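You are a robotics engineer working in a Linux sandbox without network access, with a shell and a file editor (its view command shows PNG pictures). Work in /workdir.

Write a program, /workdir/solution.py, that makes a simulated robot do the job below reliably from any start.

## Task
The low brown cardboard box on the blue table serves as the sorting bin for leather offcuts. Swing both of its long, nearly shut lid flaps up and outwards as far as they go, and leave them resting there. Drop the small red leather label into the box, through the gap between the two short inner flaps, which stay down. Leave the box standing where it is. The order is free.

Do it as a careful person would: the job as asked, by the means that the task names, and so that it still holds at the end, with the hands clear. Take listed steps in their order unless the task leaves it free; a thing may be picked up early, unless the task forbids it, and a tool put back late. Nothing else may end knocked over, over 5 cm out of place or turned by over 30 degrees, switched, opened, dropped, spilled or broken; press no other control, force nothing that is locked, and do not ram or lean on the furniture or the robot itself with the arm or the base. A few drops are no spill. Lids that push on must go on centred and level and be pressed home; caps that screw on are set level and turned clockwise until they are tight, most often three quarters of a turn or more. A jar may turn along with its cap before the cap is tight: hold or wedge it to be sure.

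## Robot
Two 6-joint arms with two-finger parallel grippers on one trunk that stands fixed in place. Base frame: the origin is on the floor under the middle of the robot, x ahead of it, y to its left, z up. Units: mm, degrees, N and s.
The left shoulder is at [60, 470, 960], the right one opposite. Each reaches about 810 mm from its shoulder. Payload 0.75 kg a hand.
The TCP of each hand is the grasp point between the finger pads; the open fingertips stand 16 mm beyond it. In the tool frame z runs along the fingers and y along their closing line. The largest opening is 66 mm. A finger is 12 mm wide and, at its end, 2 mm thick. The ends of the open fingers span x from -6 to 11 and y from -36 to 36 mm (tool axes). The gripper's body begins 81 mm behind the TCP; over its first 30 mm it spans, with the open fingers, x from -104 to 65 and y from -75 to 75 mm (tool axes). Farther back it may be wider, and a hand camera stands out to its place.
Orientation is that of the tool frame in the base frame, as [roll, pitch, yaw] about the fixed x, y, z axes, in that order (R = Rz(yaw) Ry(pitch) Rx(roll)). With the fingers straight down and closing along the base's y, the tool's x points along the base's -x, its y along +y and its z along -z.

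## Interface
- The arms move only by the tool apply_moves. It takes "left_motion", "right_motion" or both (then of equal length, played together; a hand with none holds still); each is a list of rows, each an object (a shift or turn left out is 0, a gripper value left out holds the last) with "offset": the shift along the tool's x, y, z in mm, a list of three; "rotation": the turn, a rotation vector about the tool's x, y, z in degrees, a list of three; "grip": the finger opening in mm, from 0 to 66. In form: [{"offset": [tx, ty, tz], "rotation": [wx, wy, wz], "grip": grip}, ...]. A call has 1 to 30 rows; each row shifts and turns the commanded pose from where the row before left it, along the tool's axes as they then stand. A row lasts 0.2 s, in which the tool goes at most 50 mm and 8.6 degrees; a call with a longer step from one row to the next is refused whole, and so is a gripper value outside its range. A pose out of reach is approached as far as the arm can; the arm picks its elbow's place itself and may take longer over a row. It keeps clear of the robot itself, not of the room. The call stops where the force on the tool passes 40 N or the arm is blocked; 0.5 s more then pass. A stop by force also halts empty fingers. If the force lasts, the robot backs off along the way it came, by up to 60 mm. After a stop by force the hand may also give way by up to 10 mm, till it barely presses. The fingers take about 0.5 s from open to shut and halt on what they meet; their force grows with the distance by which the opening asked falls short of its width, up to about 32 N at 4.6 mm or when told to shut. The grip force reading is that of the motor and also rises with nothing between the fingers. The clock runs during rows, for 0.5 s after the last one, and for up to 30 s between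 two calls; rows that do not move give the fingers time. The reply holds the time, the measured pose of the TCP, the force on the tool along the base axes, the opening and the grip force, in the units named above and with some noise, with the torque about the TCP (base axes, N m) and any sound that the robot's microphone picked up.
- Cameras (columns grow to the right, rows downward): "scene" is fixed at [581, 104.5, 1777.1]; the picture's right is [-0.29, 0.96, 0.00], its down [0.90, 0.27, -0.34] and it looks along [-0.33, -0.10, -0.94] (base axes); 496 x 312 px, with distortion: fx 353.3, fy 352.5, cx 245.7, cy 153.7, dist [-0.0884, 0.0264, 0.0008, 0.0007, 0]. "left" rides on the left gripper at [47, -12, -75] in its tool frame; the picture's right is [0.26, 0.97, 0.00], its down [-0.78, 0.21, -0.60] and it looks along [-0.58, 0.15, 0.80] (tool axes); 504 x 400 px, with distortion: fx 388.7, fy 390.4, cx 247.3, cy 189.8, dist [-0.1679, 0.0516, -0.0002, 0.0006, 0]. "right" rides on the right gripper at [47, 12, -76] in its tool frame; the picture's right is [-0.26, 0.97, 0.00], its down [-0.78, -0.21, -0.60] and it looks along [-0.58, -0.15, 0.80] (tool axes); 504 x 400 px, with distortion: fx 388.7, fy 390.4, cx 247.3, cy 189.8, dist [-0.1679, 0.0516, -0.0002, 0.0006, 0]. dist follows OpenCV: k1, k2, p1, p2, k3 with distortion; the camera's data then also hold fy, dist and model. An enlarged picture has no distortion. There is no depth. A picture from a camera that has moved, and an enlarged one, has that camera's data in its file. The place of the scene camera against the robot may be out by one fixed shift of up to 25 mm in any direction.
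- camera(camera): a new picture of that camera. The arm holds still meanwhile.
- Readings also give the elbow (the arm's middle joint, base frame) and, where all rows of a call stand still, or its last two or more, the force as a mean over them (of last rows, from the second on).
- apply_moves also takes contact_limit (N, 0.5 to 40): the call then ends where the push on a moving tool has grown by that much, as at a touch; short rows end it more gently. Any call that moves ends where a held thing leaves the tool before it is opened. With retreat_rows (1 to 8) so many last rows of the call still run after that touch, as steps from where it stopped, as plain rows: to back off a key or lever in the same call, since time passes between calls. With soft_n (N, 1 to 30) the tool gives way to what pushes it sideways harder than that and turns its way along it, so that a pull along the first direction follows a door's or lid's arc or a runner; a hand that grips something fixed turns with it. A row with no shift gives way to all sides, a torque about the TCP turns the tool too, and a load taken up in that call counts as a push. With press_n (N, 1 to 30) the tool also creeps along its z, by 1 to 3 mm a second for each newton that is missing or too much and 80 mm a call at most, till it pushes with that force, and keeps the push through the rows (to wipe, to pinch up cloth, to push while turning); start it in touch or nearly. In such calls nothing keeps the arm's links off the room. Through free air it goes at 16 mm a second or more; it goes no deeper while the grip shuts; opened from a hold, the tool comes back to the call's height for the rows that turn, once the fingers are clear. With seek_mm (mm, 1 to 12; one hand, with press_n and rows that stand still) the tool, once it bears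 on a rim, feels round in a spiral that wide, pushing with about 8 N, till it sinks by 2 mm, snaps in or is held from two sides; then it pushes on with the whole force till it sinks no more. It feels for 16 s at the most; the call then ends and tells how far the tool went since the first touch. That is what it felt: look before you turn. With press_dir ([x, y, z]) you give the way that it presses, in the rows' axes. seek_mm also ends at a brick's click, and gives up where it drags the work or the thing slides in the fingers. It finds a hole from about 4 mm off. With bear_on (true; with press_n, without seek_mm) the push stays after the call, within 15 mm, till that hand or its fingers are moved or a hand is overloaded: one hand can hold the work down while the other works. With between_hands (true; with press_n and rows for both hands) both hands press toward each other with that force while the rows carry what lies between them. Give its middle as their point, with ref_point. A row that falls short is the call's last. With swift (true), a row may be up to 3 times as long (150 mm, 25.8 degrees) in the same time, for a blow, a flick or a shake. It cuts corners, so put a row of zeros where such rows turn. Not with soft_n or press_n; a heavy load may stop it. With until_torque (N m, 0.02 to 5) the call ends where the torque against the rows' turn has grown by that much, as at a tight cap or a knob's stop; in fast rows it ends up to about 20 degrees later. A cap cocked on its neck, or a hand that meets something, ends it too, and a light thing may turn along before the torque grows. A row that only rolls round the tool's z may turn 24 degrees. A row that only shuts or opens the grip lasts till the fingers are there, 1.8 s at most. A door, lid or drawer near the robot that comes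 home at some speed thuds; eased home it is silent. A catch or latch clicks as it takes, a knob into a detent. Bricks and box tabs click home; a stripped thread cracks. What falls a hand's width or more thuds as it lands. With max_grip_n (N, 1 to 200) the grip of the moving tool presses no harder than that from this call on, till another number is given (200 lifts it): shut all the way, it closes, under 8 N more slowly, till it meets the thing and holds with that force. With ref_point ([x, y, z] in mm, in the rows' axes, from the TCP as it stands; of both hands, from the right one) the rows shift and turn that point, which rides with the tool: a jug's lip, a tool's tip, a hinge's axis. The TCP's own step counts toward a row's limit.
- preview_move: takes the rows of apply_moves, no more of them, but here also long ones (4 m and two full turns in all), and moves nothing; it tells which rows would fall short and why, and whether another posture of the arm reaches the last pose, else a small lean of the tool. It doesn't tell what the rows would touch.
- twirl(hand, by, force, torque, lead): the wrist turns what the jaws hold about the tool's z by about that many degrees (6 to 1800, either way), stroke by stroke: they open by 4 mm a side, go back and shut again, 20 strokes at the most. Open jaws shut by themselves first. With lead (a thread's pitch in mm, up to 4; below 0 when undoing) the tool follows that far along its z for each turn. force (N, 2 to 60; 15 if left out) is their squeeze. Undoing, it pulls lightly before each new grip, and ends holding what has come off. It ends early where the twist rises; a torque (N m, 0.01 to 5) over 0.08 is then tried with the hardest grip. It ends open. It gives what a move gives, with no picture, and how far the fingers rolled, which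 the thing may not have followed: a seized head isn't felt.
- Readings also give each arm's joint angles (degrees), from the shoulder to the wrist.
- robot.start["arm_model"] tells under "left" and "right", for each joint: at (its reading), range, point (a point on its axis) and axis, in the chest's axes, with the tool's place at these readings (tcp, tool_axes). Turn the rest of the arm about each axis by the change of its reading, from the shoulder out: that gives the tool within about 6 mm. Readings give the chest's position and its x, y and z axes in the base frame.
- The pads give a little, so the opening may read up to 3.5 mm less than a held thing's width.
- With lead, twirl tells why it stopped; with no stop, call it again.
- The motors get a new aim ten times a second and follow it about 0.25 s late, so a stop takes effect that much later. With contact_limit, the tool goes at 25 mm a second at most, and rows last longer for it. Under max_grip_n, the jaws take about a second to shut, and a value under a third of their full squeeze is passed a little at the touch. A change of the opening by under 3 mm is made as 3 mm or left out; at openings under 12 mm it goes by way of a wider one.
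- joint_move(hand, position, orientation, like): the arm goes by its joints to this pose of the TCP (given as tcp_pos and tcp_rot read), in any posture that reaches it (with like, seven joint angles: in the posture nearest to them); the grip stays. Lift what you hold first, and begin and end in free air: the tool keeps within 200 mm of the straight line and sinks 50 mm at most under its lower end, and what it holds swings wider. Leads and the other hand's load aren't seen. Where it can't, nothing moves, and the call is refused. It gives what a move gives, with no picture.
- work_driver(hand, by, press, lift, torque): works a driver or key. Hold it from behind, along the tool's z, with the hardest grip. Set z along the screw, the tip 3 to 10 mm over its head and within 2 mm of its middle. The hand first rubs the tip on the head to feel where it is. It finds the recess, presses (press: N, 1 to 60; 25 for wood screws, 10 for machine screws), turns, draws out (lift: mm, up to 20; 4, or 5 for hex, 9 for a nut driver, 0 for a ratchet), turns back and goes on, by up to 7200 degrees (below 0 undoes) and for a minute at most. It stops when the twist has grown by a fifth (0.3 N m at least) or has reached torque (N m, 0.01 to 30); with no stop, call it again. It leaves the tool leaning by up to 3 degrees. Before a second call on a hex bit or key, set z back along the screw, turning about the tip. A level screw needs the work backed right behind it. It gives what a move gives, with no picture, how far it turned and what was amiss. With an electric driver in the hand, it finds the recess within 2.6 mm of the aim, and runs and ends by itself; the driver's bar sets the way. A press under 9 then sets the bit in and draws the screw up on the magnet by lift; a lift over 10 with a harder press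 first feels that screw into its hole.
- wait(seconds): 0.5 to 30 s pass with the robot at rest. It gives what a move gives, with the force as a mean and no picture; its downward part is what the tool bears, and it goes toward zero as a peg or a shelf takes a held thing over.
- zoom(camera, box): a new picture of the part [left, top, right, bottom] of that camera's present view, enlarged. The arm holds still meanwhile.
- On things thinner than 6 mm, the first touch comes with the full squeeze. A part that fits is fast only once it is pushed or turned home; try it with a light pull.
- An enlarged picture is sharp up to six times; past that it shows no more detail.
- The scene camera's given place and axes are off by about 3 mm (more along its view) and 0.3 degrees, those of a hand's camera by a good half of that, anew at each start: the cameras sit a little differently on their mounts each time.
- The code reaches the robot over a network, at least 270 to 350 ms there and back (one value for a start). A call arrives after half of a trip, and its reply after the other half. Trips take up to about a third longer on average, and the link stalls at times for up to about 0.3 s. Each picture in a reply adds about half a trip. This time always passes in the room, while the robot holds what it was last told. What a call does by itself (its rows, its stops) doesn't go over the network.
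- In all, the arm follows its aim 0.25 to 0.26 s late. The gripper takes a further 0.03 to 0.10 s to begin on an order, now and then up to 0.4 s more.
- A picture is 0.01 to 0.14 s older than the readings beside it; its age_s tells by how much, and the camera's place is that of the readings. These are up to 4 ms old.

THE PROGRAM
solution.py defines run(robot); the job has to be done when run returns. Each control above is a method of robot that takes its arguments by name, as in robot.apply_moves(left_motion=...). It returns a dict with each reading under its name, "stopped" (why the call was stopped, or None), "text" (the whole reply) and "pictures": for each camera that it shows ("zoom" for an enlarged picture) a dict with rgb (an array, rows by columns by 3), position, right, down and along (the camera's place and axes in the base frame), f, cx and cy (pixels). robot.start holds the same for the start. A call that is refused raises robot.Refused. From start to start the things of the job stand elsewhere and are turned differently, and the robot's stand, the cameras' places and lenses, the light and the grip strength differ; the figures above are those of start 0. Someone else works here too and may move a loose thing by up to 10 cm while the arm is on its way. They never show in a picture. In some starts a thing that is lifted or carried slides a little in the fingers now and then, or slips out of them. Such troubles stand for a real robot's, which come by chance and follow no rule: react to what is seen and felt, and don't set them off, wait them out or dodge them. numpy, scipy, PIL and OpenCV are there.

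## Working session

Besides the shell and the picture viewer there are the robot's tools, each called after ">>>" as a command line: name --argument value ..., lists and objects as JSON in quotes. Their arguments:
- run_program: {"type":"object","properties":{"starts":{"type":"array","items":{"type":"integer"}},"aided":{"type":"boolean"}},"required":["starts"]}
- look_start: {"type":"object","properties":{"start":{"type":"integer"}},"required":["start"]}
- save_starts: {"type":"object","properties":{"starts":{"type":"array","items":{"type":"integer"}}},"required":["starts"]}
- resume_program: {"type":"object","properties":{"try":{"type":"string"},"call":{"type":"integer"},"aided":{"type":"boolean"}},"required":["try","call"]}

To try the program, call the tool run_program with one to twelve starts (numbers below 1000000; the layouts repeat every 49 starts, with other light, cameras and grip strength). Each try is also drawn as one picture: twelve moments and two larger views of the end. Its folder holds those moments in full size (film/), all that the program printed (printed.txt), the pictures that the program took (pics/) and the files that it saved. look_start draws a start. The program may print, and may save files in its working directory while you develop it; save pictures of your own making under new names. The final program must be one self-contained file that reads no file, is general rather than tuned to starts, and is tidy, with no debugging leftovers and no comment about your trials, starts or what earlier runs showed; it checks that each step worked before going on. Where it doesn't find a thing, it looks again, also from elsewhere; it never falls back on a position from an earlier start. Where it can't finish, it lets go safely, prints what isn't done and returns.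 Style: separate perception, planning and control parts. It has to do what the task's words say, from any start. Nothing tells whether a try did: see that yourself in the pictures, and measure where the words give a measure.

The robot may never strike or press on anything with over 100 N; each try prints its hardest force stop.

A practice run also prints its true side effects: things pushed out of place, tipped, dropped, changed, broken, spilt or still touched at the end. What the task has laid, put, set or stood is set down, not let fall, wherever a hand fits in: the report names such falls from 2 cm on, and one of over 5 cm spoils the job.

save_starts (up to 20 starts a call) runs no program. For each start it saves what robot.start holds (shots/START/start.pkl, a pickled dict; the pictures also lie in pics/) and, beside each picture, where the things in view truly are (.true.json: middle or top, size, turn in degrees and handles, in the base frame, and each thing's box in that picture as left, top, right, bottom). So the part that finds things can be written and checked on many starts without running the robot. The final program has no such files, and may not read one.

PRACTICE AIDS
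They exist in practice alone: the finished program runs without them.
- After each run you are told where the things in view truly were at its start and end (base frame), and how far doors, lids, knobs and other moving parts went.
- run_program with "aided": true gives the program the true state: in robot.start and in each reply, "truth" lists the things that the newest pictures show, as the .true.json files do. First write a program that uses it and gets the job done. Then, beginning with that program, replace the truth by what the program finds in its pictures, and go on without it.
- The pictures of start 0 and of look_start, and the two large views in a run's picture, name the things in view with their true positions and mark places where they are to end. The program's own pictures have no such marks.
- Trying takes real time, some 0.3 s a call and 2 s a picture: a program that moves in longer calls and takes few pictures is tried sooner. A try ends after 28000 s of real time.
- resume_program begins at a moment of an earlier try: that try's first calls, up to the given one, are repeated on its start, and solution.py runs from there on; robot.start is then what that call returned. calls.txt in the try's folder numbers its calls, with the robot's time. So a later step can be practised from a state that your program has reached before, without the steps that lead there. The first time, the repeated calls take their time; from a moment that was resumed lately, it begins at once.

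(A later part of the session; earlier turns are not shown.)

>>> run_program --starts '[6072,6054,6020,6058,6078,6004,6045,6076,6049,6065,6005,6061]'

```text
start 6072: the program ran to its end; ended at 170 s after 111 calls; force stops 0; side effects: none; picture: runs/039_start6072/film.png
truly, at the start (base frame, mm): cardboard box front flap middle [570.0, -66.0, 947.0], turned to -60.3 degrees (shut -90.0, open 60.0); cardboard box back flap middle [570.0, 73.0, 947.0], turned to -60.3 degrees (shut -90.0, open 60.0); red leather label middle [563.0, -252.0, 821.0], turned 84.0 degrees; cardboard box middle [570.0, 4.0, 866.0], turned 0.0 degrees; cardboard box left flap middle [479.0, 4.0, 912.0], turned to -90.0 degrees (shut -90.0, open 60.0)
truly, at the end (base frame, mm): cardboard box front flap middle [569.0, -171.0, 947.0], turned to 60.0 degrees (shut -90.0, open 60.0); cardboard box back flap middle [568.0, 178.0, 947.0], turned to 60.0 degrees (shut -90.0, open 60.0); red leather label middle [591.0, 48.0, 827.0], turned -96.0 degrees; cardboard box middle [568.0, 3.0, 866.0], turned 0.0 degrees
truly, parts that move: cardboard box front flap turns from -90 (shut) to 60 (open) degrees: -60.3 at the start, -60.7 to 60 on the way, 60 at the end; cardboard box back flap turns from -90 (shut) to 60 (open) degrees: -60.3 at the start, -60.3 to 60 on the way, 60 at the end; cardboard box left flap turns from -90 (shut) to 60 (open) degrees: -90 at the start, -90 to -90 on the way, -90 at the end; cardboard box right flap turns from -90 (shut) to 60 (open) degrees: -90 at the start, -90 to -90 on the way, -90 at the end; sharpener crank turns from 0 (shut) to 360 (open) degrees: 0 at the start, 0 to 0 on the way, 0 at the end; shavings box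 slides from 0 (shut) to 40 (open) mm: 0 at the start, 0 to 0 on the way, 0 at the end; silver binder clip arm turns from 0 (shut) to 30 (open) degrees: -0 at the start, -0 to -0 on the way, -0 at the end
Both flaps are open and the label is in the box.

start 6054: the program ran to its end; ended at 148 s after 102 calls; force stops 0; side effects: none; picture: runs/039_start6054/film.png
truly, at the start (base frame, mm): cardboard box front flap middle [563.0, 1.0, 947.0], turned to -60.3 degrees (shut -90.0, open 60.0); cardboard box back flap middle [539.0, 137.0, 947.0], turned to -60.3 degrees (shut -90.0, open 60.0); red leather label middle [539.0, -234.0, 821.0], turned -54.0 degrees; cardboard box middle [551.0, 69.0, 866.0], turned 10.0 degrees; cardboard box left flap middle [461.0, 53.0, 912.0], turned to -90.0 degrees (shut -90.0, open 60.0); cardboard box right flap middle [641.0, 85.0, 912.0], turned to -90.0 degrees (shut -90.0, open 60.0)
truly, at the end (base frame, mm): cardboard box front flap middle [579.0, -101.0, 947.0], turned to 60.0 degrees (shut -90.0, open 60.0); cardboard box back flap middle [520.0, 242.0, 947.0], turned to 60.0 degrees (shut -90.0, open 60.0); red leather label middle [544.0, 78.0, 827.0], turned -89.0 degrees; cardboard box middle [549.0, 70.0, 866.0], turned 10.0 degrees
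truly, parts that move: cardboard box front flap turns from -90 (shut) to 60 (open) degrees: -60.3 at the start, -60.7 to 60 on the way, 60 at the end; cardboard box back flap turns from -90 (shut) to 60 (open) degrees: -60.3 at the start, -60.3 to 60 on the way, 60 at the end; cardboard box left flap turns from -90 (shut) to 60 (open) degrees: -90 at the start, -90 to -90 on the way, -90 at the end; cardboard box right flap turns from -90 (shut) to 60 (open) degrees: -90 at the start, -90 to -90 on the way, -90 at the end; shavings box slides from 0 (shut) to 40 (open) mm: 0 at the start, 0 to 0 on the way, 0 at the end; sharpener crank turns from 0 (shut) to 360 (open) degrees: 0 at the start, 0 to 0 on the way, 0 at the end; black binder clip arm turns from 0 (shut) to 30 (open) degrees: -0 at the start, -0 to -0 on the way, -0 at the end; silver binder clip arm turns from 0 (shut) to 30 (open) degrees: -0 at the start, -0 to -0 on the way, -0 at the end
Both flaps are open and the label is in the box.

start 6020: the program ran to its end; ended at 248 s after 145 calls; force stops 0; side effects: none; picture: runs/039_start6020/film.png
truly, at the start (base frame, mm): cardboard box front flap middle [520.0, -136.0, 947.0], turned to -60.3 degrees (shut -90.0, open 60.0); cardboard box back flap middle [520.0, 2.0, 947.0], turned to -60.3 degrees (shut -90.0, open 60.0); red leather label middle [510.0, -414.0, 821.0], turned -82.0 degrees; cardboard box middle [520.0, -67.0, 866.0], turned 0.0 degrees; cardboard box left flap middle [429.0, -67.0, 912.0], turned to -90.0 degrees (shut -90.0, open 60.0); cardboard box right flap middle [611.0, -67.0, 912.0], turned to -90.0 degrees (shut -90.0, open 60.0); eraser middle [690.0, 423.0, 826.0], turned -55.0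 degrees; red pattern weight middle [676.0, 646.0, 847.0], turned -90.0 degrees
truly, at the end (base frame, mm): cardboard box front flap middle [520.0, -242.0, 947.0], turned to 60.0 degrees (shut -90.0, open 60.0); cardboard box back flap middle [518.0, 107.0, 947.0], turned to 60.0 degrees (shut -90.0, open 60.0); red leather label middle [522.0, -2.0, 827.0], turned 90.0 degrees; cardboard box middle [519.0, -67.0, 866.0], turned 0.0 degrees; pattern sheet middle [416.0, 814.0, 820.0], its own corners [[393.0, 1043.0, 820.0], [266.0, 642.0, 816.0], [432.0, 588.0, 820.0], [573.0, 984.0, 820.0]], 100% lying open
truly, parts that move: cardboard box front flap turns from -90 (shut) to 60 (open) degrees: -60.3 at the start, -60.7 to 60 on the way, 60 at the end; cardboard box back flap turns from -90 (shut) to 60 (open) degrees: -60.3 at the start, -60.3 to 60 on the way, 60 at the end; cardboard box left flap turns from -90 (shut) to 60 (open) degrees: -90 at the start, -90 to -90 on the way, -90 at the end; cardboard box right flap turns from -90 (shut) to 60 (open) degrees: -90 at the start, -90 to -90 on the way, -90 at the end; silver binder clip arm turns from 0 (shut) to 30 (open) degrees: -0 at the start, -0 to -0 on the way, -0 at the end; black binder clip arm turns from 0 (shut) to 30 (open) degrees: -0 at the start, -0 to -0 on the way, -0 at the end
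Setback: the right arm stopped early: stopped in row 9 (right hand): the held thing left the tool; the commanded pose is now the measured one.
Setback: the right arm stopped early: stopped in row 6 (right hand): the held thing left the tool; the commanded pose is now the measured one.
Both flaps are open and the label is in the box.

start 6058: the program ran to its end; ended at 188 s after 105 calls; force stops 0; side effects: none; picture: runs/039_start6058/film.png
truly, at the start (base frame, mm): cardboard box front flap middle [455.0, -121.0, 947.0], turned to -60.3 degrees (shut -90.0, open 60.0); cardboard box back flap middle [447.0, 17.0, 947.0], turned to -60.3 degrees (shut -90.0, open 60.0); red leather label middle [431.0, -370.0, 821.0], turned -91.0 degrees; cardboard box middle [451.0, -52.0, 866.0], turned 3.0 degrees; cardboard box left flap middle [360.0, -57.0, 912.0], turned to -90.0 degrees (shut -90.0, open 60.0); cardboard box right flap middle [542.0, -47.0, 912.0], turned to -90.0 degrees (shut -90.0, open 60.0)
truly, at the end (base frame, mm): cardboard box front flap middle [460.0, -228.0, 947.0], turned to 60.0 degrees (shut -90.0, open 60.0); cardboard box back flap middle [440.0, 120.0, 947.0], turned to 60.0 degrees (shut -90.0, open 60.0); red leather label middle [446.0, -3.0, 827.0], turned -87.0 degrees; cardboard box middle [450.0, -54.0, 866.0], turned 3.0 degrees
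truly, parts that move: cardboard box front flap turns from -90 (shut) to 60 (open) degrees: -60.3 at the start, -60.6 to 60 on the way, 60 at the end; cardboard box back flap turns from -90 (shut) to 60 (open) degrees: -60.3 at the start, -60.3 to 60 on the way, 60 at the end; cardboard box left flap turns from -90 (shut) to 60 (open) degrees: -90 at the start, -90 to -90 on the way, -90 at the end; cardboard box right flap turns from -90 (shut) to 60 (open) degrees: -90 at the start, -90 to -90 on the way, -90 at the end; shavings box slides from 0 (shut) to 40 (open) mm: 0 at the start, 0 to 0 on the way, 0 at the end; sharpener crank turns from 0 (shut) to 360 (open) degrees: 0 at the start, 0 to 0 on the way, 0 at the end
Setback: the label is not seen lying flat where it was.
Setback: the right arm stopped early: stopped in row 21 (right hand): the held thing left the tool; the commanded pose is now the measured one.
Both flaps are open and the label is in the box.

start 6078: the program ran to its end; ended at 150 s after 98 calls; force stops 0; side effects: none; picture: runs/039_start6078/film.png
truly, at the start (base frame, mm): cardboard box front flap middle [470.0, -43.0, 947.0], turned to -60.3 degrees (shut -90.0, open 60.0); cardboard box back flap middle [470.0, 95.0, 947.0], turned to -60.3 degrees (shut -90.0, open 60.0); red leather label middle [449.0, -174.0, 821.0], turned 111.0 degrees; cardboard box middle [470.0, 26.0, 866.0], turned 0.0 degrees; cardboard box left flap middle [379.0, 26.0, 912.0], turned to -90.0 degrees (shut -90.0, open 60.0); cardboard box right flap middle [561.0, 26.0, 912.0], turned to -90.0 degrees (shut -90.0, open 60.0)
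truly, at the end (base frame, mm): cardboard box front flap middle [469.0, -148.0, 947.0], turned to 60.0 degrees (shut -90.0, open 60.0); cardboard box back flap middle [469.0, 201.0, 947.0], turned to 60.0 degrees (shut -90.0, open 60.0); red leather label middle [475.0, 79.0, 827.0], turned 84.0 degrees; cardboard box middle [469.0, 27.0, 866.0], turned 0.0 degrees; eraser middle [640.0, 516.0, 826.0], turned -55.0 degrees
truly, parts that move: cardboard box front flap turns from -90 (shut) to 60 (open) degrees: -60.3 at the start, -60.6 to 60 on the way, 60 at the end; cardboard box back flap turns from -90 (shut) to 60 (open) degrees: -60.3 at the start, -60.3 to 60 on the way, 60 at the end; cardboard box left flap turns from -90 (shut) to 60 (open) degrees: -90 at the start, -90 to -90 on the way, -90 at the end; cardboard box right flap turns from -90 (shut) to 60 (open) degrees: -90 at the start, -90 to -90 on the way, -90 at the end; shavings box slides from 0 (shut) to 40 (open) mm: 0 at the start, 0 to 0 on the way, 0 at the end; sharpener crank turns from 0 (shut) to 360 (open) degrees: 0 at the start, 0 to 0 on the way, 0 at the end; silver binder clip arm turns from 0 (shut) to 30 (open) degrees: -0 at the start, -0 to -0 on the way, -0 at the end; black binder clip arm turns from 0 (shut) to 30 (open) degrees: -0 at the start, -0 to -0 on the way, -0 at the end
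Both flaps are open and the label is in the box.

start 6004: the program ran to its end; ended at 174 s after 109 calls; force stops 0; side effects: none; picture: runs/039_start6004/film.png
truly, at the start (base frame, mm): cardboard box front flap middle [470.0, -114.0, 947.0], turned to -60.3 degrees (shut -90.0, open 60.0); cardboard box back flap middle [470.0, 25.0, 947.0], turned to -60.3 degrees (shut -90.0, open 60.0); red leather label middle [430.0, -220.0, 821.0], turned 128.0 degrees; cardboard box middle [470.0, -44.0, 866.0], turned 0.0 degrees; cardboard box left flap middle [379.0, -44.0, 912.0], turned to -90.0 degrees (shut -90.0, open 60.0); cardboard box right flap middle [561.0, -44.0, 912.0], turned to -90.0 degrees (shut -90.0, open 60.0)
truly, at the end (base frame, mm): cardboard box front flap middle [470.0, -220.0, 947.0], turned to 60.0 degrees (shut -90.0, open 60.0); cardboard box back flap middle [467.0, 128.0, 947.0], turned to 60.0 degrees (shut -90.0, open 60.0); red leather label middle [511.0, 28.0, 827.0], turned 165.0 degrees; cardboard box middle [468.0, -46.0, 866.0], turned 0.0 degrees; eraser middle [640.0, 446.0, 826.0], turned -55.0 degrees
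truly, parts that move: cardboard box front flap turns from -90 (shut) to 60 (open) degrees: -60.3 at the start, -60.6 to 60 on the way, 60 at the end; cardboard box back flap turns from -90 (shut) to 60 (open) degrees: -60.3 at the start, -60.3 to 60 on the way, 60 at the end; cardboard box left flap turns from -90 (shut) to 60 (open) degrees: -90 at the start, -90 to -90 on the way, -90 at the end; cardboard box right flap turns from -90 (shut) to 60 (open) degrees: -90 at the start, -90 to -90 on the way, -90 at the end; silver binder clip arm turns from 0 (shut) to 30 (open) degrees: -0 at the start, -0 to -0 on the way, -0 at the end; black binder clip arm turns from 0 (shut) to 30 (open) degrees: -0 at the start, -0 to -0 on the way, -0 at the end; shavings box slides from 0 (shut) to 40 (open) mm: 0 at the start, 0 to 0 on the way, 0 at the end; sharpener crank turns from 0 (shut) to 360 (open) degrees: 0 at the start, 0 to 0 on the way, 0 at the end
Both flaps are open and the label is in the box.

start 6045: the program ran to its end; ended at 139 s after 93 calls; force stops 0; side effects: none; picture: runs/039_start6045/film.png
truly, at the start (base frame, mm): cardboard box front flap middle [476.0, -183.0, 947.0], turned to -60.3 degrees (shut -90.0, open 60.0); cardboard box back flap middle [486.0, -45.0, 947.0], turned to -60.3 degrees (shut -90.0, open 60.0); red leather label middle [474.0, -301.0, 821.0], turned 68.0 degrees; cardboard box middle [481.0, -114.0, 866.0], turned -4.0 degrees; cardboard box left flap middle [390.0, -108.0, 912.0], turned to -90.0 degrees (shut -90.0, open 60.0); cardboard box right flap middle [572.0, -120.0, 912.0], turned to -90.0 degrees (shut -90.0, open 60.0); eraser middle [640.0, 450.0, 826.0], turned -55.0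 degrees
truly, at the end (base frame, mm): cardboard box front flap middle [468.0, -289.0, 947.0], turned to 60.0 degrees (shut -90.0, open 60.0); cardboard box back flap middle [493.0, 59.0, 947.0], turned to 60.0 degrees (shut -90.0, open 60.0); red leather label middle [481.0, -56.0, 827.0], turned 86.0 degrees; cardboard box middle [480.0, -115.0, 866.0], turned -4.0 degrees; eraser middle [640.0, 450.0, 826.0], turned -55.0 degrees
truly, parts that move: cardboard box front flap turns from -90 (shut) to 60 (open) degrees: -60.3 at the start, -60.6 to 60 on the way, 60 at the end; cardboard box back flap turns from -90 (shut) to 60 (open) degrees: -60.3 at the start, -60.3 to 60 on the way, 60 at the end; cardboard box left flap turns from -90 (shut) to 60 (open) degrees: -90 at the start, -90 to -90 on the way, -90 at the end; cardboard box right flap turns from -90 (shut) to 60 (open) degrees: -90 at the start, -90 to -90 on the way, -90 at the end; silver binder clip arm turns from 0 (shut) to 30 (open) degrees: -0 at the start, -0 to -0 on the way, -0 at the end; shavings box slides from 0 (shut) to 40 (open) mm: 0 at the start, 0 to 0 on the way, 0 at the end; sharpener crank turns from 0 (shut) to 360 (open) degrees: 0 at the start, 0 to 0 on the way, 0 at the end
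Both flaps are open and the label is in the box.

start 6076: the program ran to its end; ended at 147 s after 94 calls; force stops 0; side effects: none; picture: runs/039_start6076/film.png
truly, at the start (base frame, mm): cardboard box front flap middle [442.0, -65.0, 947.0], turned to -60.3 degrees (shut -90.0, open 60.0); cardboard box back flap middle [470.0, 71.0, 947.0], turned to -60.3 degrees (shut -90.0, open 60.0); red leather label middle [451.0, -197.0, 821.0], turned -38.0 degrees; cardboard box middle [456.0, 3.0, 866.0], turned -12.0 degrees; cardboard box left flap middle [367.0, 22.0, 912.0], turned to -90.0 degrees (shut -90.0, open 60.0); cardboard box right flap middle [545.0, -16.0, 912.0], turned to -90.0 degrees (shut -90.0, open 60.0)
truly, at the end (base frame, mm): cardboard box front flap middle [419.0, -166.0, 947.0], turned to 60.0 degrees (shut -90.0, open 60.0); cardboard box back flap middle [491.0, 175.0, 947.0], turned to 60.0 degrees (shut -90.0, open 60.0); red leather label middle [468.0, 63.0, 827.0], turned -102.0 degrees; cardboard box middle [455.0, 4.0, 866.0], turned -12.0 degrees; eraser middle [640.0, 524.0, 826.0], turned -55.0 degrees
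truly, parts that move: cardboard box front flap turns from -90 (shut) to 60 (open) degrees: -60.3 at the start, -60.6 to 60 on the way, 60 at the end; cardboard box back flap turns from -90 (shut) to 60 (open) degrees: -60.3 at the start, -60.3 to 60 on the way, 60 at the end; cardboard box left flap turns from -90 (shut) to 60 (open) degrees: -90 at the start, -90 to -90 on the way, -90 at the end; cardboard box right flap turns from -90 (shut) to 60 (open) degrees: -90 at the start, -90 to -90 on the way, -90 at the end; shavings box slides from 0 (shut) to 40 (open) mm: 0 at the start, 0 to 0 on the way, 0 at the end; sharpener crank turns from 0 (shut) to 360 (open) degrees: 0 at the start, 0 to 0 on the way, 0 at the end; silver binder clip arm turns from 0 (shut) to 30 (open) degrees: -0 at the start, -0 to -0 on the way, -0 at the end; black binder clip arm turns from 0 (shut) to 30 (open) degrees: -0 at the start, -0 to -0 on the way, -0 at the end
Both flaps are open and the label is in the box.

start 6049: the program ran to its end; ended at 214 s after 136 calls; force stops 0; side effects: none; picture: runs/039_start6049/film.png
truly, at the start (base frame, mm): cardboard box front flap middle [470.0, -34.0, 947.0], turned to -60.3 degrees (shut -90.0, open 60.0); cardboard box back flap middle [470.0, 104.0, 947.0], turned to -60.3 degrees (shut -90.0, open 60.0); red leather label middle [448.0, -265.0, 821.0], turned -102.0 degrees; cardboard box middle [470.0, 35.0, 866.0], turned 0.0 degrees; cardboard box left flap middle [379.0, 35.0, 912.0], turned to -90.0 degrees (shut -90.0, open 60.0); cardboard box right flap middle [561.0, 35.0, 912.0], turned to -90.0 degrees (shut -90.0, open 60.0)
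truly, at the end (base frame, mm): cardboard box front flap middle [471.0, -142.0, 947.0], turned to 60.0 degrees (shut -90.0, open 60.0); cardboard box back flap middle [468.0, 207.0, 947.0], turned to 60.0 degrees (shut -90.0, open 60.0); red leather label middle [471.0, 103.0, 827.0], turned 87.0 degrees; cardboard box middle [470.0, 33.0, 866.0], turned 0.0 degrees
truly, parts that move: cardboard box front flap turns from -90 (shut) to 60 (open) degrees: -60.3 at the start, -60.6 to 60 on the way, 60 at the end; cardboard box back flap turns from -90 (shut) to 60 (open) degrees: -60.3 at the start, -60.3 to 60 on the way, 60 at the end; cardboard box left flap turns from -90 (shut) to 60 (open) degrees: -90 at the start, -90 to -90 on the way, -90 at the end; cardboard box right flap turns from -90 (shut) to 60 (open) degrees: -90 at the start, -90 to -90 on the way, -90 at the end; sharpener crank turns from 0 (shut) to 360 (open) degrees: 0 at the start, 0 to 0 on the way, 0 at the end; shavings box slides from 0 (shut) to 40 (open) mm: 0 at the start, 0 to 0 on the way, 0 at the end; silver binder clip arm turns from 0 (shut) to 30 (open) degrees: -0 at the start, -0 to -0 on the way, -0 at the end
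Setback: the right arm stopped early: stopped in row 27 (right hand): the held thing left the tool; the commanded pose is now the measured one.
Both flaps are open and the label is in the box.

start 6065: the program ran to its end; ended at 155 s after 96 calls; force stops 0; side effects: none; picture: runs/039_start6065/film.png
truly, at the start (base frame, mm): cardboard box front flap middle [470.0, -34.0, 947.0], turned to -60.3 degrees (shut -90.0, open 60.0); cardboard box back flap middle [470.0, 104.0, 947.0], turned to -60.3 degrees (shut -90.0, open 60.0); red leather label middle [467.0, -219.0, 821.0], turned -138.0 degrees; cardboard box middle [470.0, 35.0, 866.0], turned 0.0 degrees; cardboard box left flap middle [379.0, 35.0, 912.0], turned to -90.0 degrees (shut -90.0, open 60.0); cardboard box right flap middle [561.0, 35.0, 912.0], turned to -90.0 degrees (shut -90.0, open 60.0)
truly, at the end (base frame, mm): cardboard box front flap middle [469.0, -139.0, 947.0], turned to 60.0 degrees (shut -90.0, open 60.0); cardboard box back flap middle [469.0, 210.0, 947.0], turned to 60.0 degrees (shut -90.0, open 60.0); red leather label middle [469.0, 103.0, 827.0], turned 99.0 degrees; cardboard box middle [469.0, 35.0, 866.0], turned 0.0 degrees; eraser middle [640.0, 525.0, 826.0], turned -55.0 degrees
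truly, parts that move: cardboard box front flap turns from -90 (shut) to 60 (open) degrees: -60.3 at the start, -60.6 to 60 on the way, 60 at the end; cardboard box back flap turns from -90 (shut) to 60 (open) degrees: -60.3 at the start, -60.3 to 60 on the way, 60 at the end; cardboard box left flap turns from -90 (shut) to 60 (open) degrees: -90 at the start, -90 to -90 on the way, -90 at the end; cardboard box right flap turns from -90 (shut) to 60 (open) degrees: -90 at the start, -90 to -90 on the way, -90 at the end; shavings box slides from 0 (shut) to 40 (open) mm: 0 at the start, 0 to 0 on the way, 0 at the end; sharpener crank turns from 0 (shut) to 360 (open) degrees: 0 at the start, 0 to 0 on the way, 0 at the end
Both flaps are open and the label is in the box.

start 6005: the program ran to its end; ended at 221 s after 139 calls; force stops 0; side effects: none; picture: runs/039_start6005/film.png
truly, at the start (base frame, mm): cardboard box front flap middle [563.0, 1.0, 947.0], turned to -60.3 degrees (shut -90.0, open 60.0); cardboard box back flap middle [539.0, 137.0, 947.0], turned to -60.3 degrees (shut -90.0, open 60.0); red leather label middle [539.0, -234.0, 821.0], turned -54.0 degrees; cardboard box middle [551.0, 69.0, 866.0], turned 10.0 degrees; cardboard box left flap middle [461.0, 53.0, 912.0], turned to -90.0 degrees (shut -90.0, open 60.0); cardboard box right flap middle [641.0, 85.0, 912.0], turned to -90.0 degrees (shut -90.0, open 60.0)
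truly, at the end (base frame, mm): cardboard box front flap middle [579.0, -102.0, 947.0], turned to 60.0 degrees (shut -90.0, open 60.0); cardboard box back flap middle [519.0, 242.0, 947.0], turned to 60.0 degrees (shut -90.0, open 60.0); red leather label middle [553.0, 78.0, 827.0], turned -84.0 degrees; cardboard box middle [549.0, 70.0, 866.0], turned 10.0 degrees
truly, parts that move: cardboard box front flap turns from -90 (shut) to 60 (open) degrees: -60.3 at the start, -60.7 to 60 on the way, 60 at the end; cardboard box back flap turns from -90 (shut) to 60 (open) degrees: -60.3 at the start, -60.3 to 60 on the way, 60 at the end; cardboard box left flap turns from -90 (shut) to 60 (open) degrees: -90 at the start, -90 to -90 on the way, -90 at the end; cardboard box right flap turns from -90 (shut) to 60 (open) degrees: -90 at the start, -90 to -90 on the way, -90 at the end; shavings box slides from 0 (shut) to 40 (open) mm: 0 at the start, 0 to 0 on the way, 0 at the end; sharpener crank turns from 0 (shut) to 360 (open) degrees: 0 at the start, 0 to 0 on the way, 0 at the end; black binder clip arm turns from 0 (shut) to 30 (open) degrees: -0 at the start, -0 to -0 on the way, -0 at the end
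Setback: the label is not seen lying flat where it was.
Both flaps are open and the label is in the box.

start 6061: the program ran to its end; ended at 165 s after 101 calls; force stops 0; side effects: none; picture: runs/039_start6061/film.png
truly, at the start (base frame, mm): cardboard box front flap middle [442.0, -65.0, 947.0], turned to -60.3 degrees (shut -90.0, open 60.0); cardboard box back flap middle [460.0, 73.0, 947.0], turned to -60.3 degrees (shut -90.0, open 60.0); red leather label middle [431.0, -335.0, 821.0], turned -5.0 degrees; cardboard box middle [451.0, 4.0, 866.0], turned -7.0 degrees; cardboard box left flap middle [361.0, 15.0, 912.0], turned to -90.0 degrees (shut -90.0, open 60.0); cardboard box right flap middle [541.0, -8.0, 912.0], turned to -90.0 degrees (shut -90.0, open 60.0)
truly, at the end (base frame, mm): cardboard box front flap middle [427.0, -168.0, 947.0], turned to 60.0 degrees (shut -90.0, open 60.0); cardboard box back flap middle [473.0, 178.0, 947.0], turned to 60.0 degrees (shut -90.0, open 60.0); red leather label middle [450.0, 66.0, 827.0], turned -91.0 degrees; cardboard box middle [450.0, 5.0, 866.0], turned -7.0 degrees; eraser middle [640.0, 494.0, 826.0], turned -55.0 degrees
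truly, parts that move: cardboard box front flap turns from -90 (shut) to 60 (open) degrees: -60.3 at the start, -60.7 to 60 on the way, 60 at the end; cardboard box back flap turns from -90 (shut) to 60 (open) degrees: -60.3 at the start, -60.3 to 60 on the way, 60 at the end; cardboard box left flap turns from -90 (shut) to 60 (open) degrees: -90 at the start, -90 to -90 on the way, -90 at the end; cardboard box right flap turns from -90 (shut) to 60 (open) degrees: -90 at the start, -90 to -90 on the way, -90 at the end; shavings box slides from 0 (shut) to 40 (open) mm: 0 at the start, 0 to 0 on the way, 0 at the end; sharpener crank turns from 0 (shut) to 360 (open) degrees: 0 at the start, 0 to 0 on the way, 0 at the end; silver binder clip arm turns from 0 (shut) to 30 (open) degrees: -0 at the start, -0 to -0 on the way, -0 at the end
Both flaps are open and the label is in the box.
```

```bash
cd /workdir && cmp solution.py old/solution_035.py && wc -l solution.py && ls && ls -d tries/* runs/* 2>/dev/null | tail -20
```

```text
1486 solution.py
build.sh
dev.py
ed.py
inject.py
inject2.py
inject3.py
inject4.py
inject5.py
mont.py
old
pics
pics.py
reach.py
rep.py
resume.py
runs
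shots
solution.py
spy.py
src
start0
t_5069.py
t_bend.py
t_boxmove.py
t_close.py
t_col.py
t_col2.py
t_dims.py
t_drift.py
t_elbow.py
t_extreme.py
t_fit.py
t_flapmove.py
t_gain.py
t_goal.py
t_lab.py
t_lag.py
t_lag2.py
t_lag3.py
t_map.py
t_plan.py
t_ratio.py
t_red.py
t_red2.py
t_red3.py
t_scene.py
t_slip.py
t_sw.py
t_table.py
t_touch.py
t_transit.py
t_view.py
t_x.py
tab.py
tmp
x1.py
x2.py
x3.py
x4.py
x5.py
x6.py
xlib.py
runs/032_start5066
runs/032_start5069
runs/032_start5073
runs/032_start5078
runs/032_start5086
runs/032_start5090
runs/034_start3046
runs/034_start5069
runs/039_start6004
runs/039_start6005
runs/039_start6020
runs/039_start6045
runs/039_start6049
runs/039_start6054
runs/039_start6058
runs/039_start6061
runs/039_start6065
runs/039_start6072
runs/039_start6076
runs/039_start6078
```

```bash
cd /workdir && ls runs/039_start6058 runs/039_start6058/film && ls runs/039_start6058/pics | tail -20 && cat runs/039_start6058/printed.txt
```

```text
runs/039_start6058:
calls.txt
film
film.png
pics
printed.txt
solution.py

runs/039_start6058/film:
00_0s.png
01_11s.png
02_24s.png
03_42s.png
04_54s.png
05_76s.png
06_101s.png
07_113s.png
08_137s.png
09_150s.png
10_170s.png
11_188s.png
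105_zoom.json
105_zoom.png
107_zoom.json
107_zoom.png
109_zoom.json
109_zoom.png
111_zoom.json
111_zoom.png
113_zoom.json
113_zoom.png
115_zoom.json
115_zoom.png
118_zoom.json
118_zoom.png
120_zoom.json
120_zoom.png
123_scene.json
123_scene.png
124_zoom.json
124_zoom.png
Setback: the label is not seen lying flat where it was.
Setback: the right arm stopped early: stopped in row 21 (right hand): the held thing left the tool; the commanded pose is now the measured one.
Both flaps are open and the label is in the box.
```

```bash
cd /workdir && sed -n 1,520p solution.py
```

```text
"""Open both long flaps of the cardboard box and drop the red label into it.

Parts, in order: geometry, perception, planning, control, the job.
Units are mm, degrees and N, in the base frame unless a name says otherwise.
"""
import itertools
from collections import Counter
from contextlib import contextmanager, suppress
from dataclasses import dataclass, replace
from functools import partial

import cv2
import numpy as np
from numpy.lib.stride_tricks import sliding_window_view
from scipy.spatial.transform import Rotation

# ============================================================================
# Geometry
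# ============================================================================

LEFT, RIGHT = 1, -1                     # sides of the box and of the robot: the sign of y
NAME = {LEFT: "left", RIGHT: "right"}

TABLE_GUESS = 820.0                     # a workbench's height, to start the first fit from
WORK_X = 520.0                          # the middle of the strip that the arms can work in
BOX_HALF = np.array([154.0, 124.0, 47.0])
DECK = 94.0                             # top of the short inner flaps over the table
GAP_HALF = 30.0                         # half the gap between the inner flaps
HINGE_Y, HINGE_Z = 123.0, 98.0          # the long flaps' hinges, in the box's frame
FLAP_HALF = np.array([151.3, 1.5, 61.0])
FLAP_AJAR, FLAP_STOP = -60.0, 60.0      # flap angles count outwards from upright
LABEL_HALF = np.array([27.0, 18.0, 1.5])


def turn(axis, degrees):
    """Matrices of turns about the x, y or z axis."""
    k = "xyz".index(axis)
    i, j, a = (k + 1) % 3, (k + 2) % 3, np.radians(degrees)
    rot = np.zeros(np.shape(a) + (3, 3))
    rot[..., k, k], rot[..., i, i], rot[..., j, j] = 1, np.cos(a), np.cos(a)
    rot[..., j, i], rot[..., i, j] = np.sin(a), -np.sin(a)
    return rot


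def matrix(rotvec):
    return Rotation.from_rotvec(rotvec, degrees=True).as_matrix()


def rotvec(rot):
    return Rotation.from_matrix(rot).as_rotvec(degrees=True)


def unit(v):
    return v / np.maximum(np.linalg.norm(v, axis=-1, keepdims=True), 1e-9)


def vector(*parts):
    return np.stack(np.broadcast_arrays(*parts), axis=-1).astype(float)


@dataclass
class Pose:
    """A place of the tool with its axes as columns, or an array of such."""
    position: np.ndarray
    axes: np.ndarray

    @classmethod
    def putting(cls, tool_point, target, axes):
        """The pose with these axes that puts a point of the tool at the target."""
        return cls(target - axes @ tool_point, axes)

    def __getitem__(self, index):
        return Pose(self.position[index], self.axes[index])

    def at(self, local):
        return self.position + self.axes @ np.asarray(local, float)

    def moved(self, shift):
        return Pose(self.position + shift, self.axes)

    def advanced(self, local):
        return Pose(self.at(local), self.axes)


@dataclass
class Block:
    """A cuboid: its middle, its axes as columns, and half its size along each."""
    centre: np.ndarray
    axes: np.ndarray
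    half: np.ndarray

    def distance(self, points):
        """Distance of points from the surface; negative inside."""
        over = np.abs((points - self.centre) @ self.axes) - self.half
        return np.linalg.norm(np.maximum(over, 0), axis=-1) + np.minimum(over.max(axis=-1), 0)

    def entry(self, origin, rays):
        """For each ray, the multiple of it at which it enters the block; inf if it misses."""
        start, way = (origin - self.centre) @ self.axes, rays @ self.axes
        way = np.where(np.abs(way) < 1e-9, 1e-9, way)
        a, b = (-self.half - start) / way, (self.half - start) / way
        near, far = np.minimum(a, b).max(axis=-1), np.maximum(a, b).min(axis=-1)
        return np.where((near <= far) & (far > 0), near, np.inf)


@dataclass
class Thing:
    """Something that stands level: the middle of its underside, and its turn about z."""
    foot: np.ndarray
    yaw: float

    @property
    def axes(self):
        return turn("z", self.yaw)

    def at(self, local):
        return self.foot + np.asarray(local, float) @ self.axes.T

    def local(self, point):
        return (np.asarray(point) - self.foot) @ self.axes

    def values(self):
        return np.r_[self.foot, self.yaw]

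    def moved(self, shift):
        return replace(self, foot=self.foot + shift)

    def entry(self, origin, rays):
        return np.min([block.entry(origin, rays) for block in self.blocks()], axis=0)


@dataclass
class Label(Thing):
    @classmethod
    def of(cls, values):
        return cls(np.array(values[:3]), values[3])

    def blocks(self):
        return [Block(self.at([0, 0, LABEL_HALF[2]]), self.axes, LABEL_HALF)]

    def rims(self):
        return np.zeros((3, 0, 3))


@dataclass
class Box(Thing):
    """The box's x runs along its hinges; flaps holds the angle of each long flap by side."""
    flaps: dict

    @classmethod
    def of(cls, values):
        return cls(np.array(values[:3]), values[3], {LEFT: values[4], RIGHT: values[5]})

    @classmethod
    def supposed(cls, x, y, yaw=0.0):
        """A box with its flaps ajar, to plan a look for or to start a fit from."""
        return cls.of([x, y, TABLE_GUESS, yaw, FLAP_AJAR, FLAP_AJAR])

    def values(self):
        return np.r_[self.foot, self.yaw, self.flaps[LEFT], self.flaps[RIGHT]]

    def with_flap(self, side, angle):
        return replace(self, flaps={**self.flaps, side: angle})

    def flap_point(self, side, x, radius, angle):
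        """Points given by their place along a flap's hinge and by polar coordinates about it."""
        a = np.radians(angle)
        return self.at(vector(x, side * (HINGE_Y + radius * np.sin(a)), HINGE_Z + radius * np.cos(a)))

    def flap_block(self, side):
        angle = self.flaps[side]
        return Block(self.flap_point(side, 0, FLAP_HALF[2], angle),
                     self.axes @ turn("x", -side * angle), FLAP_HALF)

    def body_block(self):
        return Block(self.at([0, 0, BOX_HALF[2]]), self.axes, BOX_HALF)

    def flap_blocks(self):
        return [self.flap_block(LEFT), self.flap_block(RIGHT)]

    def blocks(self):
        return [self.body_block(), *self.flap_blocks()]

    def in_gap(self, point):
        x, y, z = self.local(point)
        return abs(x) < GAP_HALF and abs(y) < BOX_HALF[1] and z < DECK + 5

    def rims(self):
        """Edges of lit faces that show within the outline: points, directions, outward normals."""
        t, (x, y, _) = np.linspace(-0.95, 0.95, 30)[:, None], self.axes.T
        lines = [(self.at([s * GAP_HALF, 0, DECK]), y * BOX_HALF[1], -s * x) for s in (1, -1)]
        for side in (LEFT, RIGHT):
            flap = self.flap_block(side)
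            length, thickness, width = (flap.axes * flap.half).T
            face = flap.centre + side * thickness
            lines += [(face + width, length, unit(width)), (face - length, width, -x)]
        return np.concatenate([np.broadcast_arrays(middle + t * half, unit(half), out)
                               for middle, half, out in lines], axis=1)


# ============================================================================
# Perception
# ============================================================================

NO_ERROR = np.zeros(3)
CARDBOARD = np.array([1.185, 1.0, 0.78])    # its colour in a picture without a cast


def ramp(x, low, high):
    return np.clip((x - low) / (high - low), 0, 1)


class Picture:
    """A picture with its camera. The camera's error is taken as a turn about pivot."""

    def __init__(self, data, pivot=None, shift=0.0):
        self.rgb = np.asarray(data["rgb"], np.float32)
        self.position = np.array(data["position"], float) + shift
        self.axes = Rotation.from_matrix(np.column_stack([data[k] for k in ("right", "down", "along")])).as_matrix()
        self.pivot = self.position if pivot is None else pivot
        self.focal = np.array([data["f"], data.get("fy", data["f"])])
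        self.middle = np.array([data["cx"], data["cy"]])
        self.dist = np.array(data.get("dist", np.zeros(5)), float)
        self.size = np.array(self.rgb.shape[1::-1])
        self.gains = np.ones(3, np.float32)

    def camera(self, error):
        """Place and axes of the camera, given its error as a rotation vector."""
        rot = matrix(error)
        return self.pivot + rot @ (self.position - self.pivot), rot @ self.axes

    def project(self, points, error=NO_ERROR):
        """Pixels of points; those behind or far beside the camera land far outside."""
        position, axes = self.camera(error)
        seen = (np.atleast_2d(points) - position) @ axes
        x, y = (seen[:, :2] / np.maximum(seen[:, 2:], 1e-3)).T
        k1, k2, p1, p2, k3 = self.dist
        r2 = np.minimum(x * x + y * y, 1.5)
        gain = 1 + r2 * (k1 + r2 * (k2 + r2 * k3))
        x, y = np.clip(x, -9, 9), np.clip(y, -9, 9)
        bent = np.c_[x * gain + 2 * p1 * x * y + p2 * (r2 + 2 * x * x),
                     y * gain + 2 * p2 * x * y + p1 * (r2 + 2 * y * y)]
        return self.middle + self.focal * bent

    def rays(self, pixels, error=NO_ERROR):
        """The camera's place and the directions in which it sees these pixels."""
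        position, axes = self.camera(error)
        flat = ((np.atleast_2d(pixels) - self.middle) / self.focal).reshape(-1, 1, 2)
        flat = cv2.undistortPoints(flat, np.eye(3), self.dist).reshape(-1, 2)
        return position, np.c_[flat, np.ones(len(flat))] @ axes.T

    def on_level(self, pixels, height, error=NO_ERROR):
        position, rays = self.rays(pixels, error)
        return position + rays * ((height - position[2]) / np.minimum(rays[:, 2:], -1e-3))

    def shows(self, pixels, border=0):
        return np.all((pixels >= border) & (pixels <= self.size - 1 - border), axis=-1)

    def cardboard_colours(self, box):
        """Colours from the top of the box or, if that is not known yet, the warmest in reach of the arms.
        Burnt-out pixels are left out, and so are the robot's, which are darker and grey."""
        pixels = np.mgrid[3:self.size[0]:5, 3:self.size[1]:5].reshape(2, -1).T
        colours = cv2.blur(self.rgb, (3, 3))[pixels[:, 1], pixels[:, 0]]
        light = colours.sum(axis=1)
        usable = (light > 200) & (colours.max(axis=1) < 245)
        if box is None:
            x, y, _ = self.on_level(pixels, TABLE_GUESS + DECK).T
            colours = colours[usable & (np.abs(x - WORK_X) < 200) & (np.abs(y) < 400)]
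            return colours[np.argsort((colours[:, 2] + 1) / (colours[:, 0] + 1))[:len(colours) // 6]]
        eye, rays = self.rays(pixels)
        depth = box.entry(eye, rays)
        on_top = np.isfinite(depth) & (eye[2] + depth * rays[:, 2] > box.foot[2] + DECK - 3)
        lit = light > 0.55 * np.percentile(np.r_[0, light[on_top]], 90)
        return colours[on_top & usable & lit & (colours[:, 0] > 1.2 * colours[:, 2])]

    def evidence(self, kind):
        """Per pixel +1 where it has the colour of this kind of thing, -1 where it has another,
        0 where it is as dark as the robot; and a linear colour signal to locate edges in."""
        smooth, balanced = cv2.GaussianBlur(self.rgb, (0, 0), 0.8), self.rgb * self.gains
        r, g, b = cv2.split(smooth * self.gains)
        total = r + g + b + 15
        warm, rosy = (r - b) / total, (r - 2 * g + b) / (2 * total)
        known = np.maximum(ramp(total, 170, 230), ramp(np.abs(r - b), 12, 22))
        is_red = ramp(rosy, 0.04, 0.07) * ramp(warm, 0.02, 0.08)
        if kind is Label:
            return (2 * is_red - 1) * known, balanced[..., 0] - balanced[..., 1]
        burnt = ramp(smooth.max(axis=2), 240, 250)
        is_card = np.maximum(ramp(rosy, -0.05, -0.03), burnt) * ramp(warm + 0.03 * burnt, 0.045, 0.085)
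        return (2 * is_card - 1) * known * (1 - is_red), balanced[..., 0] - balanced[..., 2]


def sample(image, pixels):
    """Image values at pixels (an array of rows of points); 0 outside the image."""
    if pixels.size == 0:
        return np.zeros(pixels.shape[:2])
    return cv2.remap(image, pixels.astype(np.float32), None, cv2.INTER_LINEAR, borderValue=0)


def edge_samples(half, spacing):
    """Points on the twelve edges of a cuboid, clear of its corners, and their edges' axes."""
    points, along = [], []
    for axis in range(3):
        if half[axis] > 2 * spacing:
            span = half[axis] - max(spacing / 2, 4.5)
            for t, a, b in itertools.product(np.linspace(-span, span, int(2 * span / spacing) + 1), (-1, 1), (-1, 1)):
                points.append(np.roll([t, a * half[(axis + 1) % 3], b * half[(axis + 2) % 3]], axis))
                along.append(np.eye(3)[axis])
    return np.array(points), np.array(along)


@dataclass
class Fit:
    thing: Thing
    error: np.ndarray       # of the camera's axes, as a rotation vector
    count: int              # of the points on the thing's edges that lie on an edge in the picture
    support: float          # their share of those that are in plain view

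    def holds(self, count):
        return self.count >= count and self.support >= 0.7


class OutlineFit:
    """Fits a thing's edges to a picture. The state is the thing's values followed by the
    camera's error; sigma tells for each how far it may be from the guess."""

    TICKS = np.arange(-12, 13)

    def __init__(self, picture, guess, error, sigma):
        self.picture, self.kind = picture, type(guess)
        self.prior, self.sigma = np.r_[guess.values(), error], np.array(sigma, float)
        self.evidence, self.signal = picture.evidence(self.kind)
        self.light = cv2.GaussianBlur(picture.rgb.mean(axis=2), (0, 0), 0.7)
        spacing = 1.5 if self.kind is Label else 7.0
        self.samples = [edge_samples(block.half, spacing) for block in guess.blocks()]

    def points(self, state):
        """All sample points: those of the blocks' edges, then those of the rims."""
        thing = self.kind.of(state)
        edges = [b.centre + p @ b.axes.T for b, (p, _) in zip(thing.blocks(), self.samples)]
        return np.vstack(edges + [thing.rims()[0]])

    def lines(self, state, index, along, outward):
        """Indices, pixels and outward normals in the picture of these sample points."""
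        points = self.points(state)[index]
        pixels, ahead, beside = (self.picture.project(points + d, state[-3:]) for d in (0, along, outward))
        normals = unit(ahead - pixels)[:, ::-1] * [1, -1]
        return index, pixels, normals * np.sign(np.sum(normals * (beside - pixels), axis=1))[:, None]

    def outline(self, state):
        """Search lines at the points that have the background on one side."""
        blocks, eye = self.kind.of(state).blocks(), self.picture.camera(state[-3:])[0]
        along = np.vstack([a @ b.axes.T for b, (_, a) in zip(blocks, self.samples)])
        rays = self.points(state)[:len(along)] - eye
        aside = 0.05 * unit(np.cross(rays, along))
        free = [np.all([np.isinf(b.entry(eye, rays + s * d * aside)) for b in blocks for d in (1, 120)], axis=0)
                for s in (1, -1)]
        index = np.flatnonzero(free[0] != free[1])
        return self.lines(state, index, along[index], (aside * np.where(free[0], 1, -1)[:, None])[index])

    def rims(self, state):
        """Search lines at the rim points in view that have more of the thing behind them."""
        thing, eye = self.kind.of(state), self.picture.camera(state[-3:])[0]
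        points, along, outward = thing.rims()
        inside, beyond = (thing.entry(eye, points + d * outward - eye) for d in (-3, 8))
        index = np.flatnonzero((np.abs(inside - 1) < 1e-3) & (beyond > 0.999) & np.isfinite(beyond))
        first = sum(len(p) for p, _ in self.samples)
        return self.lines(state, first + index, along[index], outward[index])

    def profiles(self, image, pixels, normals, step):
        return sample(image, pixels[:, None] + normals[:, None] * (self.TICKS * step)[None, :, None])

    def steepest(self, profiles, best):
        """Where the profiles fall, near the ticks best + 4."""
        near = best[:, None] + np.arange(1, 8)
        fall = np.maximum(-np.diff(np.take_along_axis(profiles, near, axis=1), axis=1), 0) ** 2 + 1e-6
        return np.sum(fall * (self.TICKS[near[:, 1:]] - 0.5), axis=1) / fall.sum(axis=1)

    def colour_edges(self, pixels, normals, step):
        """Offsets along the normals to the nearest edges of the thing's colour, where there
        is one, and where the picture could have shown one."""
        window = sliding_window_view(self.profiles(self.evidence, pixels, normals, step), 9, axis=1)
        inner, outer = window[..., :4].mean(axis=2), -window[..., 5:].mean(axis=2)
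        best = np.argmax(inner + outer - 0.02 * np.abs(self.TICKS[4:-4]), axis=1)
        found = np.minimum(inner, outer)[np.arange(len(best)), best] > 0.45
        offsets = step * self.steepest(self.profiles(self.signal, pixels, normals, step), best)
        open_view = (np.abs(window[:, 8, :3]).mean(axis=1) > 0.6) & (np.abs(window[:, 8, 6:]).mean(axis=1) > 0.6)
        return offsets, found, open_view

    def shade_edges(self, pixels, normals, step):
        """The same for edges where a face of the thing's colour drops into shade."""
        light = self.profiles(self.light, pixels, normals, step)
        evidence = self.profiles(self.evidence, pixels, normals, step)
        window = sliding_window_view(light, 9, axis=1)
        drop = window[..., 2:4].mean(axis=2) - window[..., 5:7].mean(axis=2)
        best = np.argmax(drop * (1 - 0.04 * np.abs(self.TICKS[4:-4])), axis=1)
        rows, shown = np.arange(len(best)), self.picture.shows(pixels, 8 * step)
        found = (drop[rows, best] > 0.12 * window[rows, best, 1] + 2) & (evidence[rows, best] > 0.5)
        return step * self.steepest(light, best), found & shown, (evidence[:, 8] > 0.5) & shown

    def match(self, state, step, with_rims=True):
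        """For all search lines: their points' indices, their normals, and what is found on them."""
        index, pixels, normals = self.outline(state)
        matches = [(index, normals, *self.colour_edges(pixels, normals, step))]
        if with_rims:
            index, pixels, normals = self.rims(state)
            matches.append((index, normals, *self.shade_edges(pixels, normals, step)))
        return map(np.concatenate, zip(*matches))

    def contrast(self, state, shifts, width):
        """How well the outline, shifted by each of these pixel offsets, parts the colours."""
        _, pixels, normals = self.outline(state)
        inner, outer = (sample(self.evidence, shifts[:, None] + pixels + s * width * normals) for s in (-1, 1))
        return np.sum(np.minimum(inner, -outer), axis=1)

    def agreement(self, state):
        """How many sample points lie near an edge, less those that plainly lie on none."""
        _, _, offsets, found, open_view = self.match(state, 1)
        near = found * np.exp(-(offsets / 3) ** 2)
        return np.sum(near - (1 - near) * open_view)

    def step(self, state, index, normals, offsets, scale):
        """The state after one robust Gauss-Newton step."""
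        def across(x):
            return np.sum(self.picture.project(self.points(x)[index], x[-3:]) * normals, axis=1)
        base = across(state)
        slope = np.column_stack([(across(state + 0.01 * e) - base) / 0.01 for e in np.eye(len(state))])
        change = np.zeros(len(state))
        for width in (4 * scale, 2 * scale, scale, scale):
            weight = 0.15 / scale ** 2 / (1 + ((offsets - slope @ change) / (1.5 * width)) ** 2) ** 2
            information = slope.T @ (slope * weight[:, None]) + np.diag(self.sigma ** -2)
            pull = slope.T @ (weight * offsets) + (self.prior - state) / self.sigma ** 2
            change = np.linalg.solve(information, pull)
        return state + change

    def slide(self, state, reach):
        """The state that moves the outline, within reach pixels, to where it fits best."""
        ticks = np.arange(-reach, reach + 1, 4.0)
        shifts = np.array(list(itertools.product(ticks, ticks)))
        shift = shifts[np.argmax(sum(self.contrast(state, shifts, w) for w in (4, 10, 16)))]
        index, pixels, normals = self.outline(state)
        shown = self.picture.shows(pixels + shift)
        index, goals, normals = index[shown], pixels[shown] + shift, normals[shown]
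        for scale in (reach, 4.0):
            now = self.picture.project(self.points(state)[index], state[-3:])
            state = self.step(state, index, normals, np.sum(normals * (goals - now), axis=1), scale)
        return state

    def solve(self, reach=0):
        """Refine the guess, after a search over reach pixels either way."""
        state = self.prior
        in_view = self.picture.shows(self.outline(state)[1]).sum() > 40
        if reach and in_view:
            state = self.slide(state, reach)
        for step in (4, 4, 3, 2, 2, 1, 1, 1) if in_view else (6, 5, 4, 3, 2, 2, 1, 1):
            index, normals, offsets, found, open_view = self.match(state, step, step <= 2 or not in_view)
            if found.sum() < 8:
                return Fit(self.kind.of(self.prior), self.prior[-3:], 0, 0.0)
            state = self.step(state, index[found], normals[found], offsets[found], 0.7 * step ** 1.5)
        good = found & (np.abs(offsets) < 2.0)
        return Fit(self.kind.of(state), state[-3:], good.sum(), good.sum() / max((good | open_view).sum(), 1))


def blobs(picture, kind, least=12):
    """Pixel sets with the colour of this kind of thing, the largest first."""
    mask = (picture.evidence(kind)[0] > 0.3).astype(np.uint8)
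    count, marks, stats, _ = cv2.connectedComponentsWithStats(mask)
    order = sorted(range(1, count), key=lambda i: -stats[i, cv2.CC_STAT_AREA])
    return [np.argwhere(marks == i)[:, ::-1].astype(float) for i in order if stats[i, cv2.CC_STAT_AREA] >= least]


def footprint(points):
    """Middle, long side, short side and the long side's direction of the rectangle round points."""
    middle, (a, b), angle = cv2.minAreaRect(points[:, :2].astype(np.float32))
    return np.array(middle), max(a, b), min(a, b), ((angle if a >= b else angle + 90) + 90) % 180 - 90


def discover_box(picture, hints=(), askew=0.3):
    """The box with its flaps ajar, from hints and from the largest patches of cardboard colour.
    The camera's axes may be off by about askew degrees."""
    guesses = list(hints)
    for pixels in blobs(picture, Box, 2000)[:3]:
        middle, _, _, yaw = footprint(picture.on_level(pixels, TABLE_GUESS + HINGE_Z + 12))
        guesses.append(Box.supposed(*middle, yaw))
    sigma = [30, 30, 30, 15, 1, 1] + [askew] * 3
    fits = [OutlineFit(picture, guess, NO_ERROR, sigma).solve(reach) for guess in guesses for reach in (8, 40)]
    fits = [fit for fit in fits if fit.holds(80)]
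    return max(fits, key=lambda fit: fit.count).thing if fits else None


def follow_box(picture, box):
    """The fit of a box that may have been pushed about the table since it was last seen."""
    fitter = OutlineFit(picture, box, NO_ERROR, [40, 40, 1, 10, 1, 1, 0.1, 0.1, 0.1])
    fit = fitter.solve()
    if fit.support < 0.85:
        reach = 120 * picture.focal[0] / np.linalg.norm(box.foot - picture.position)
        fit = max(fit, fitter.solve(reach), key=lambda each: each.count)
    return fit


def measure_flaps(picture, box):
    """The fit of a box whose flaps may stand at any angle."""
    sigma = [6, 6, 1, 2, 3, 3, 0.1, 0.1, 0.1]
    fitter = OutlineFit(picture, box, NO_ERROR, sigma)
    for side in (LEFT, RIGHT):
        expected = box.flaps[side]
        choices = [box.with_flap(side, angle) for angle in np.r_[expected, -87:FLAP_STOP + 4:3]]
        box = max(choices, key=lambda each: fitter.agreement(np.r_[each.values(), NO_ERROR])
                  + 15 * (each.flaps[side] == expected))
    return OutlineFit(picture, box, NO_ERROR, sigma).solve()


def label_blobs(picture, least):
    """Red pixel sets, without the orange ones that cardboard gives in deep shade."""
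    for pixels in blobs(picture, Label, least)[:10]:
        columns, rows = pixels.astype(int).T
        r, g, b = picture.rgb[rows, columns].mean(axis=0) * picture.gains
        if g - b < 0.19 * (r - g):
            yield pixels
```

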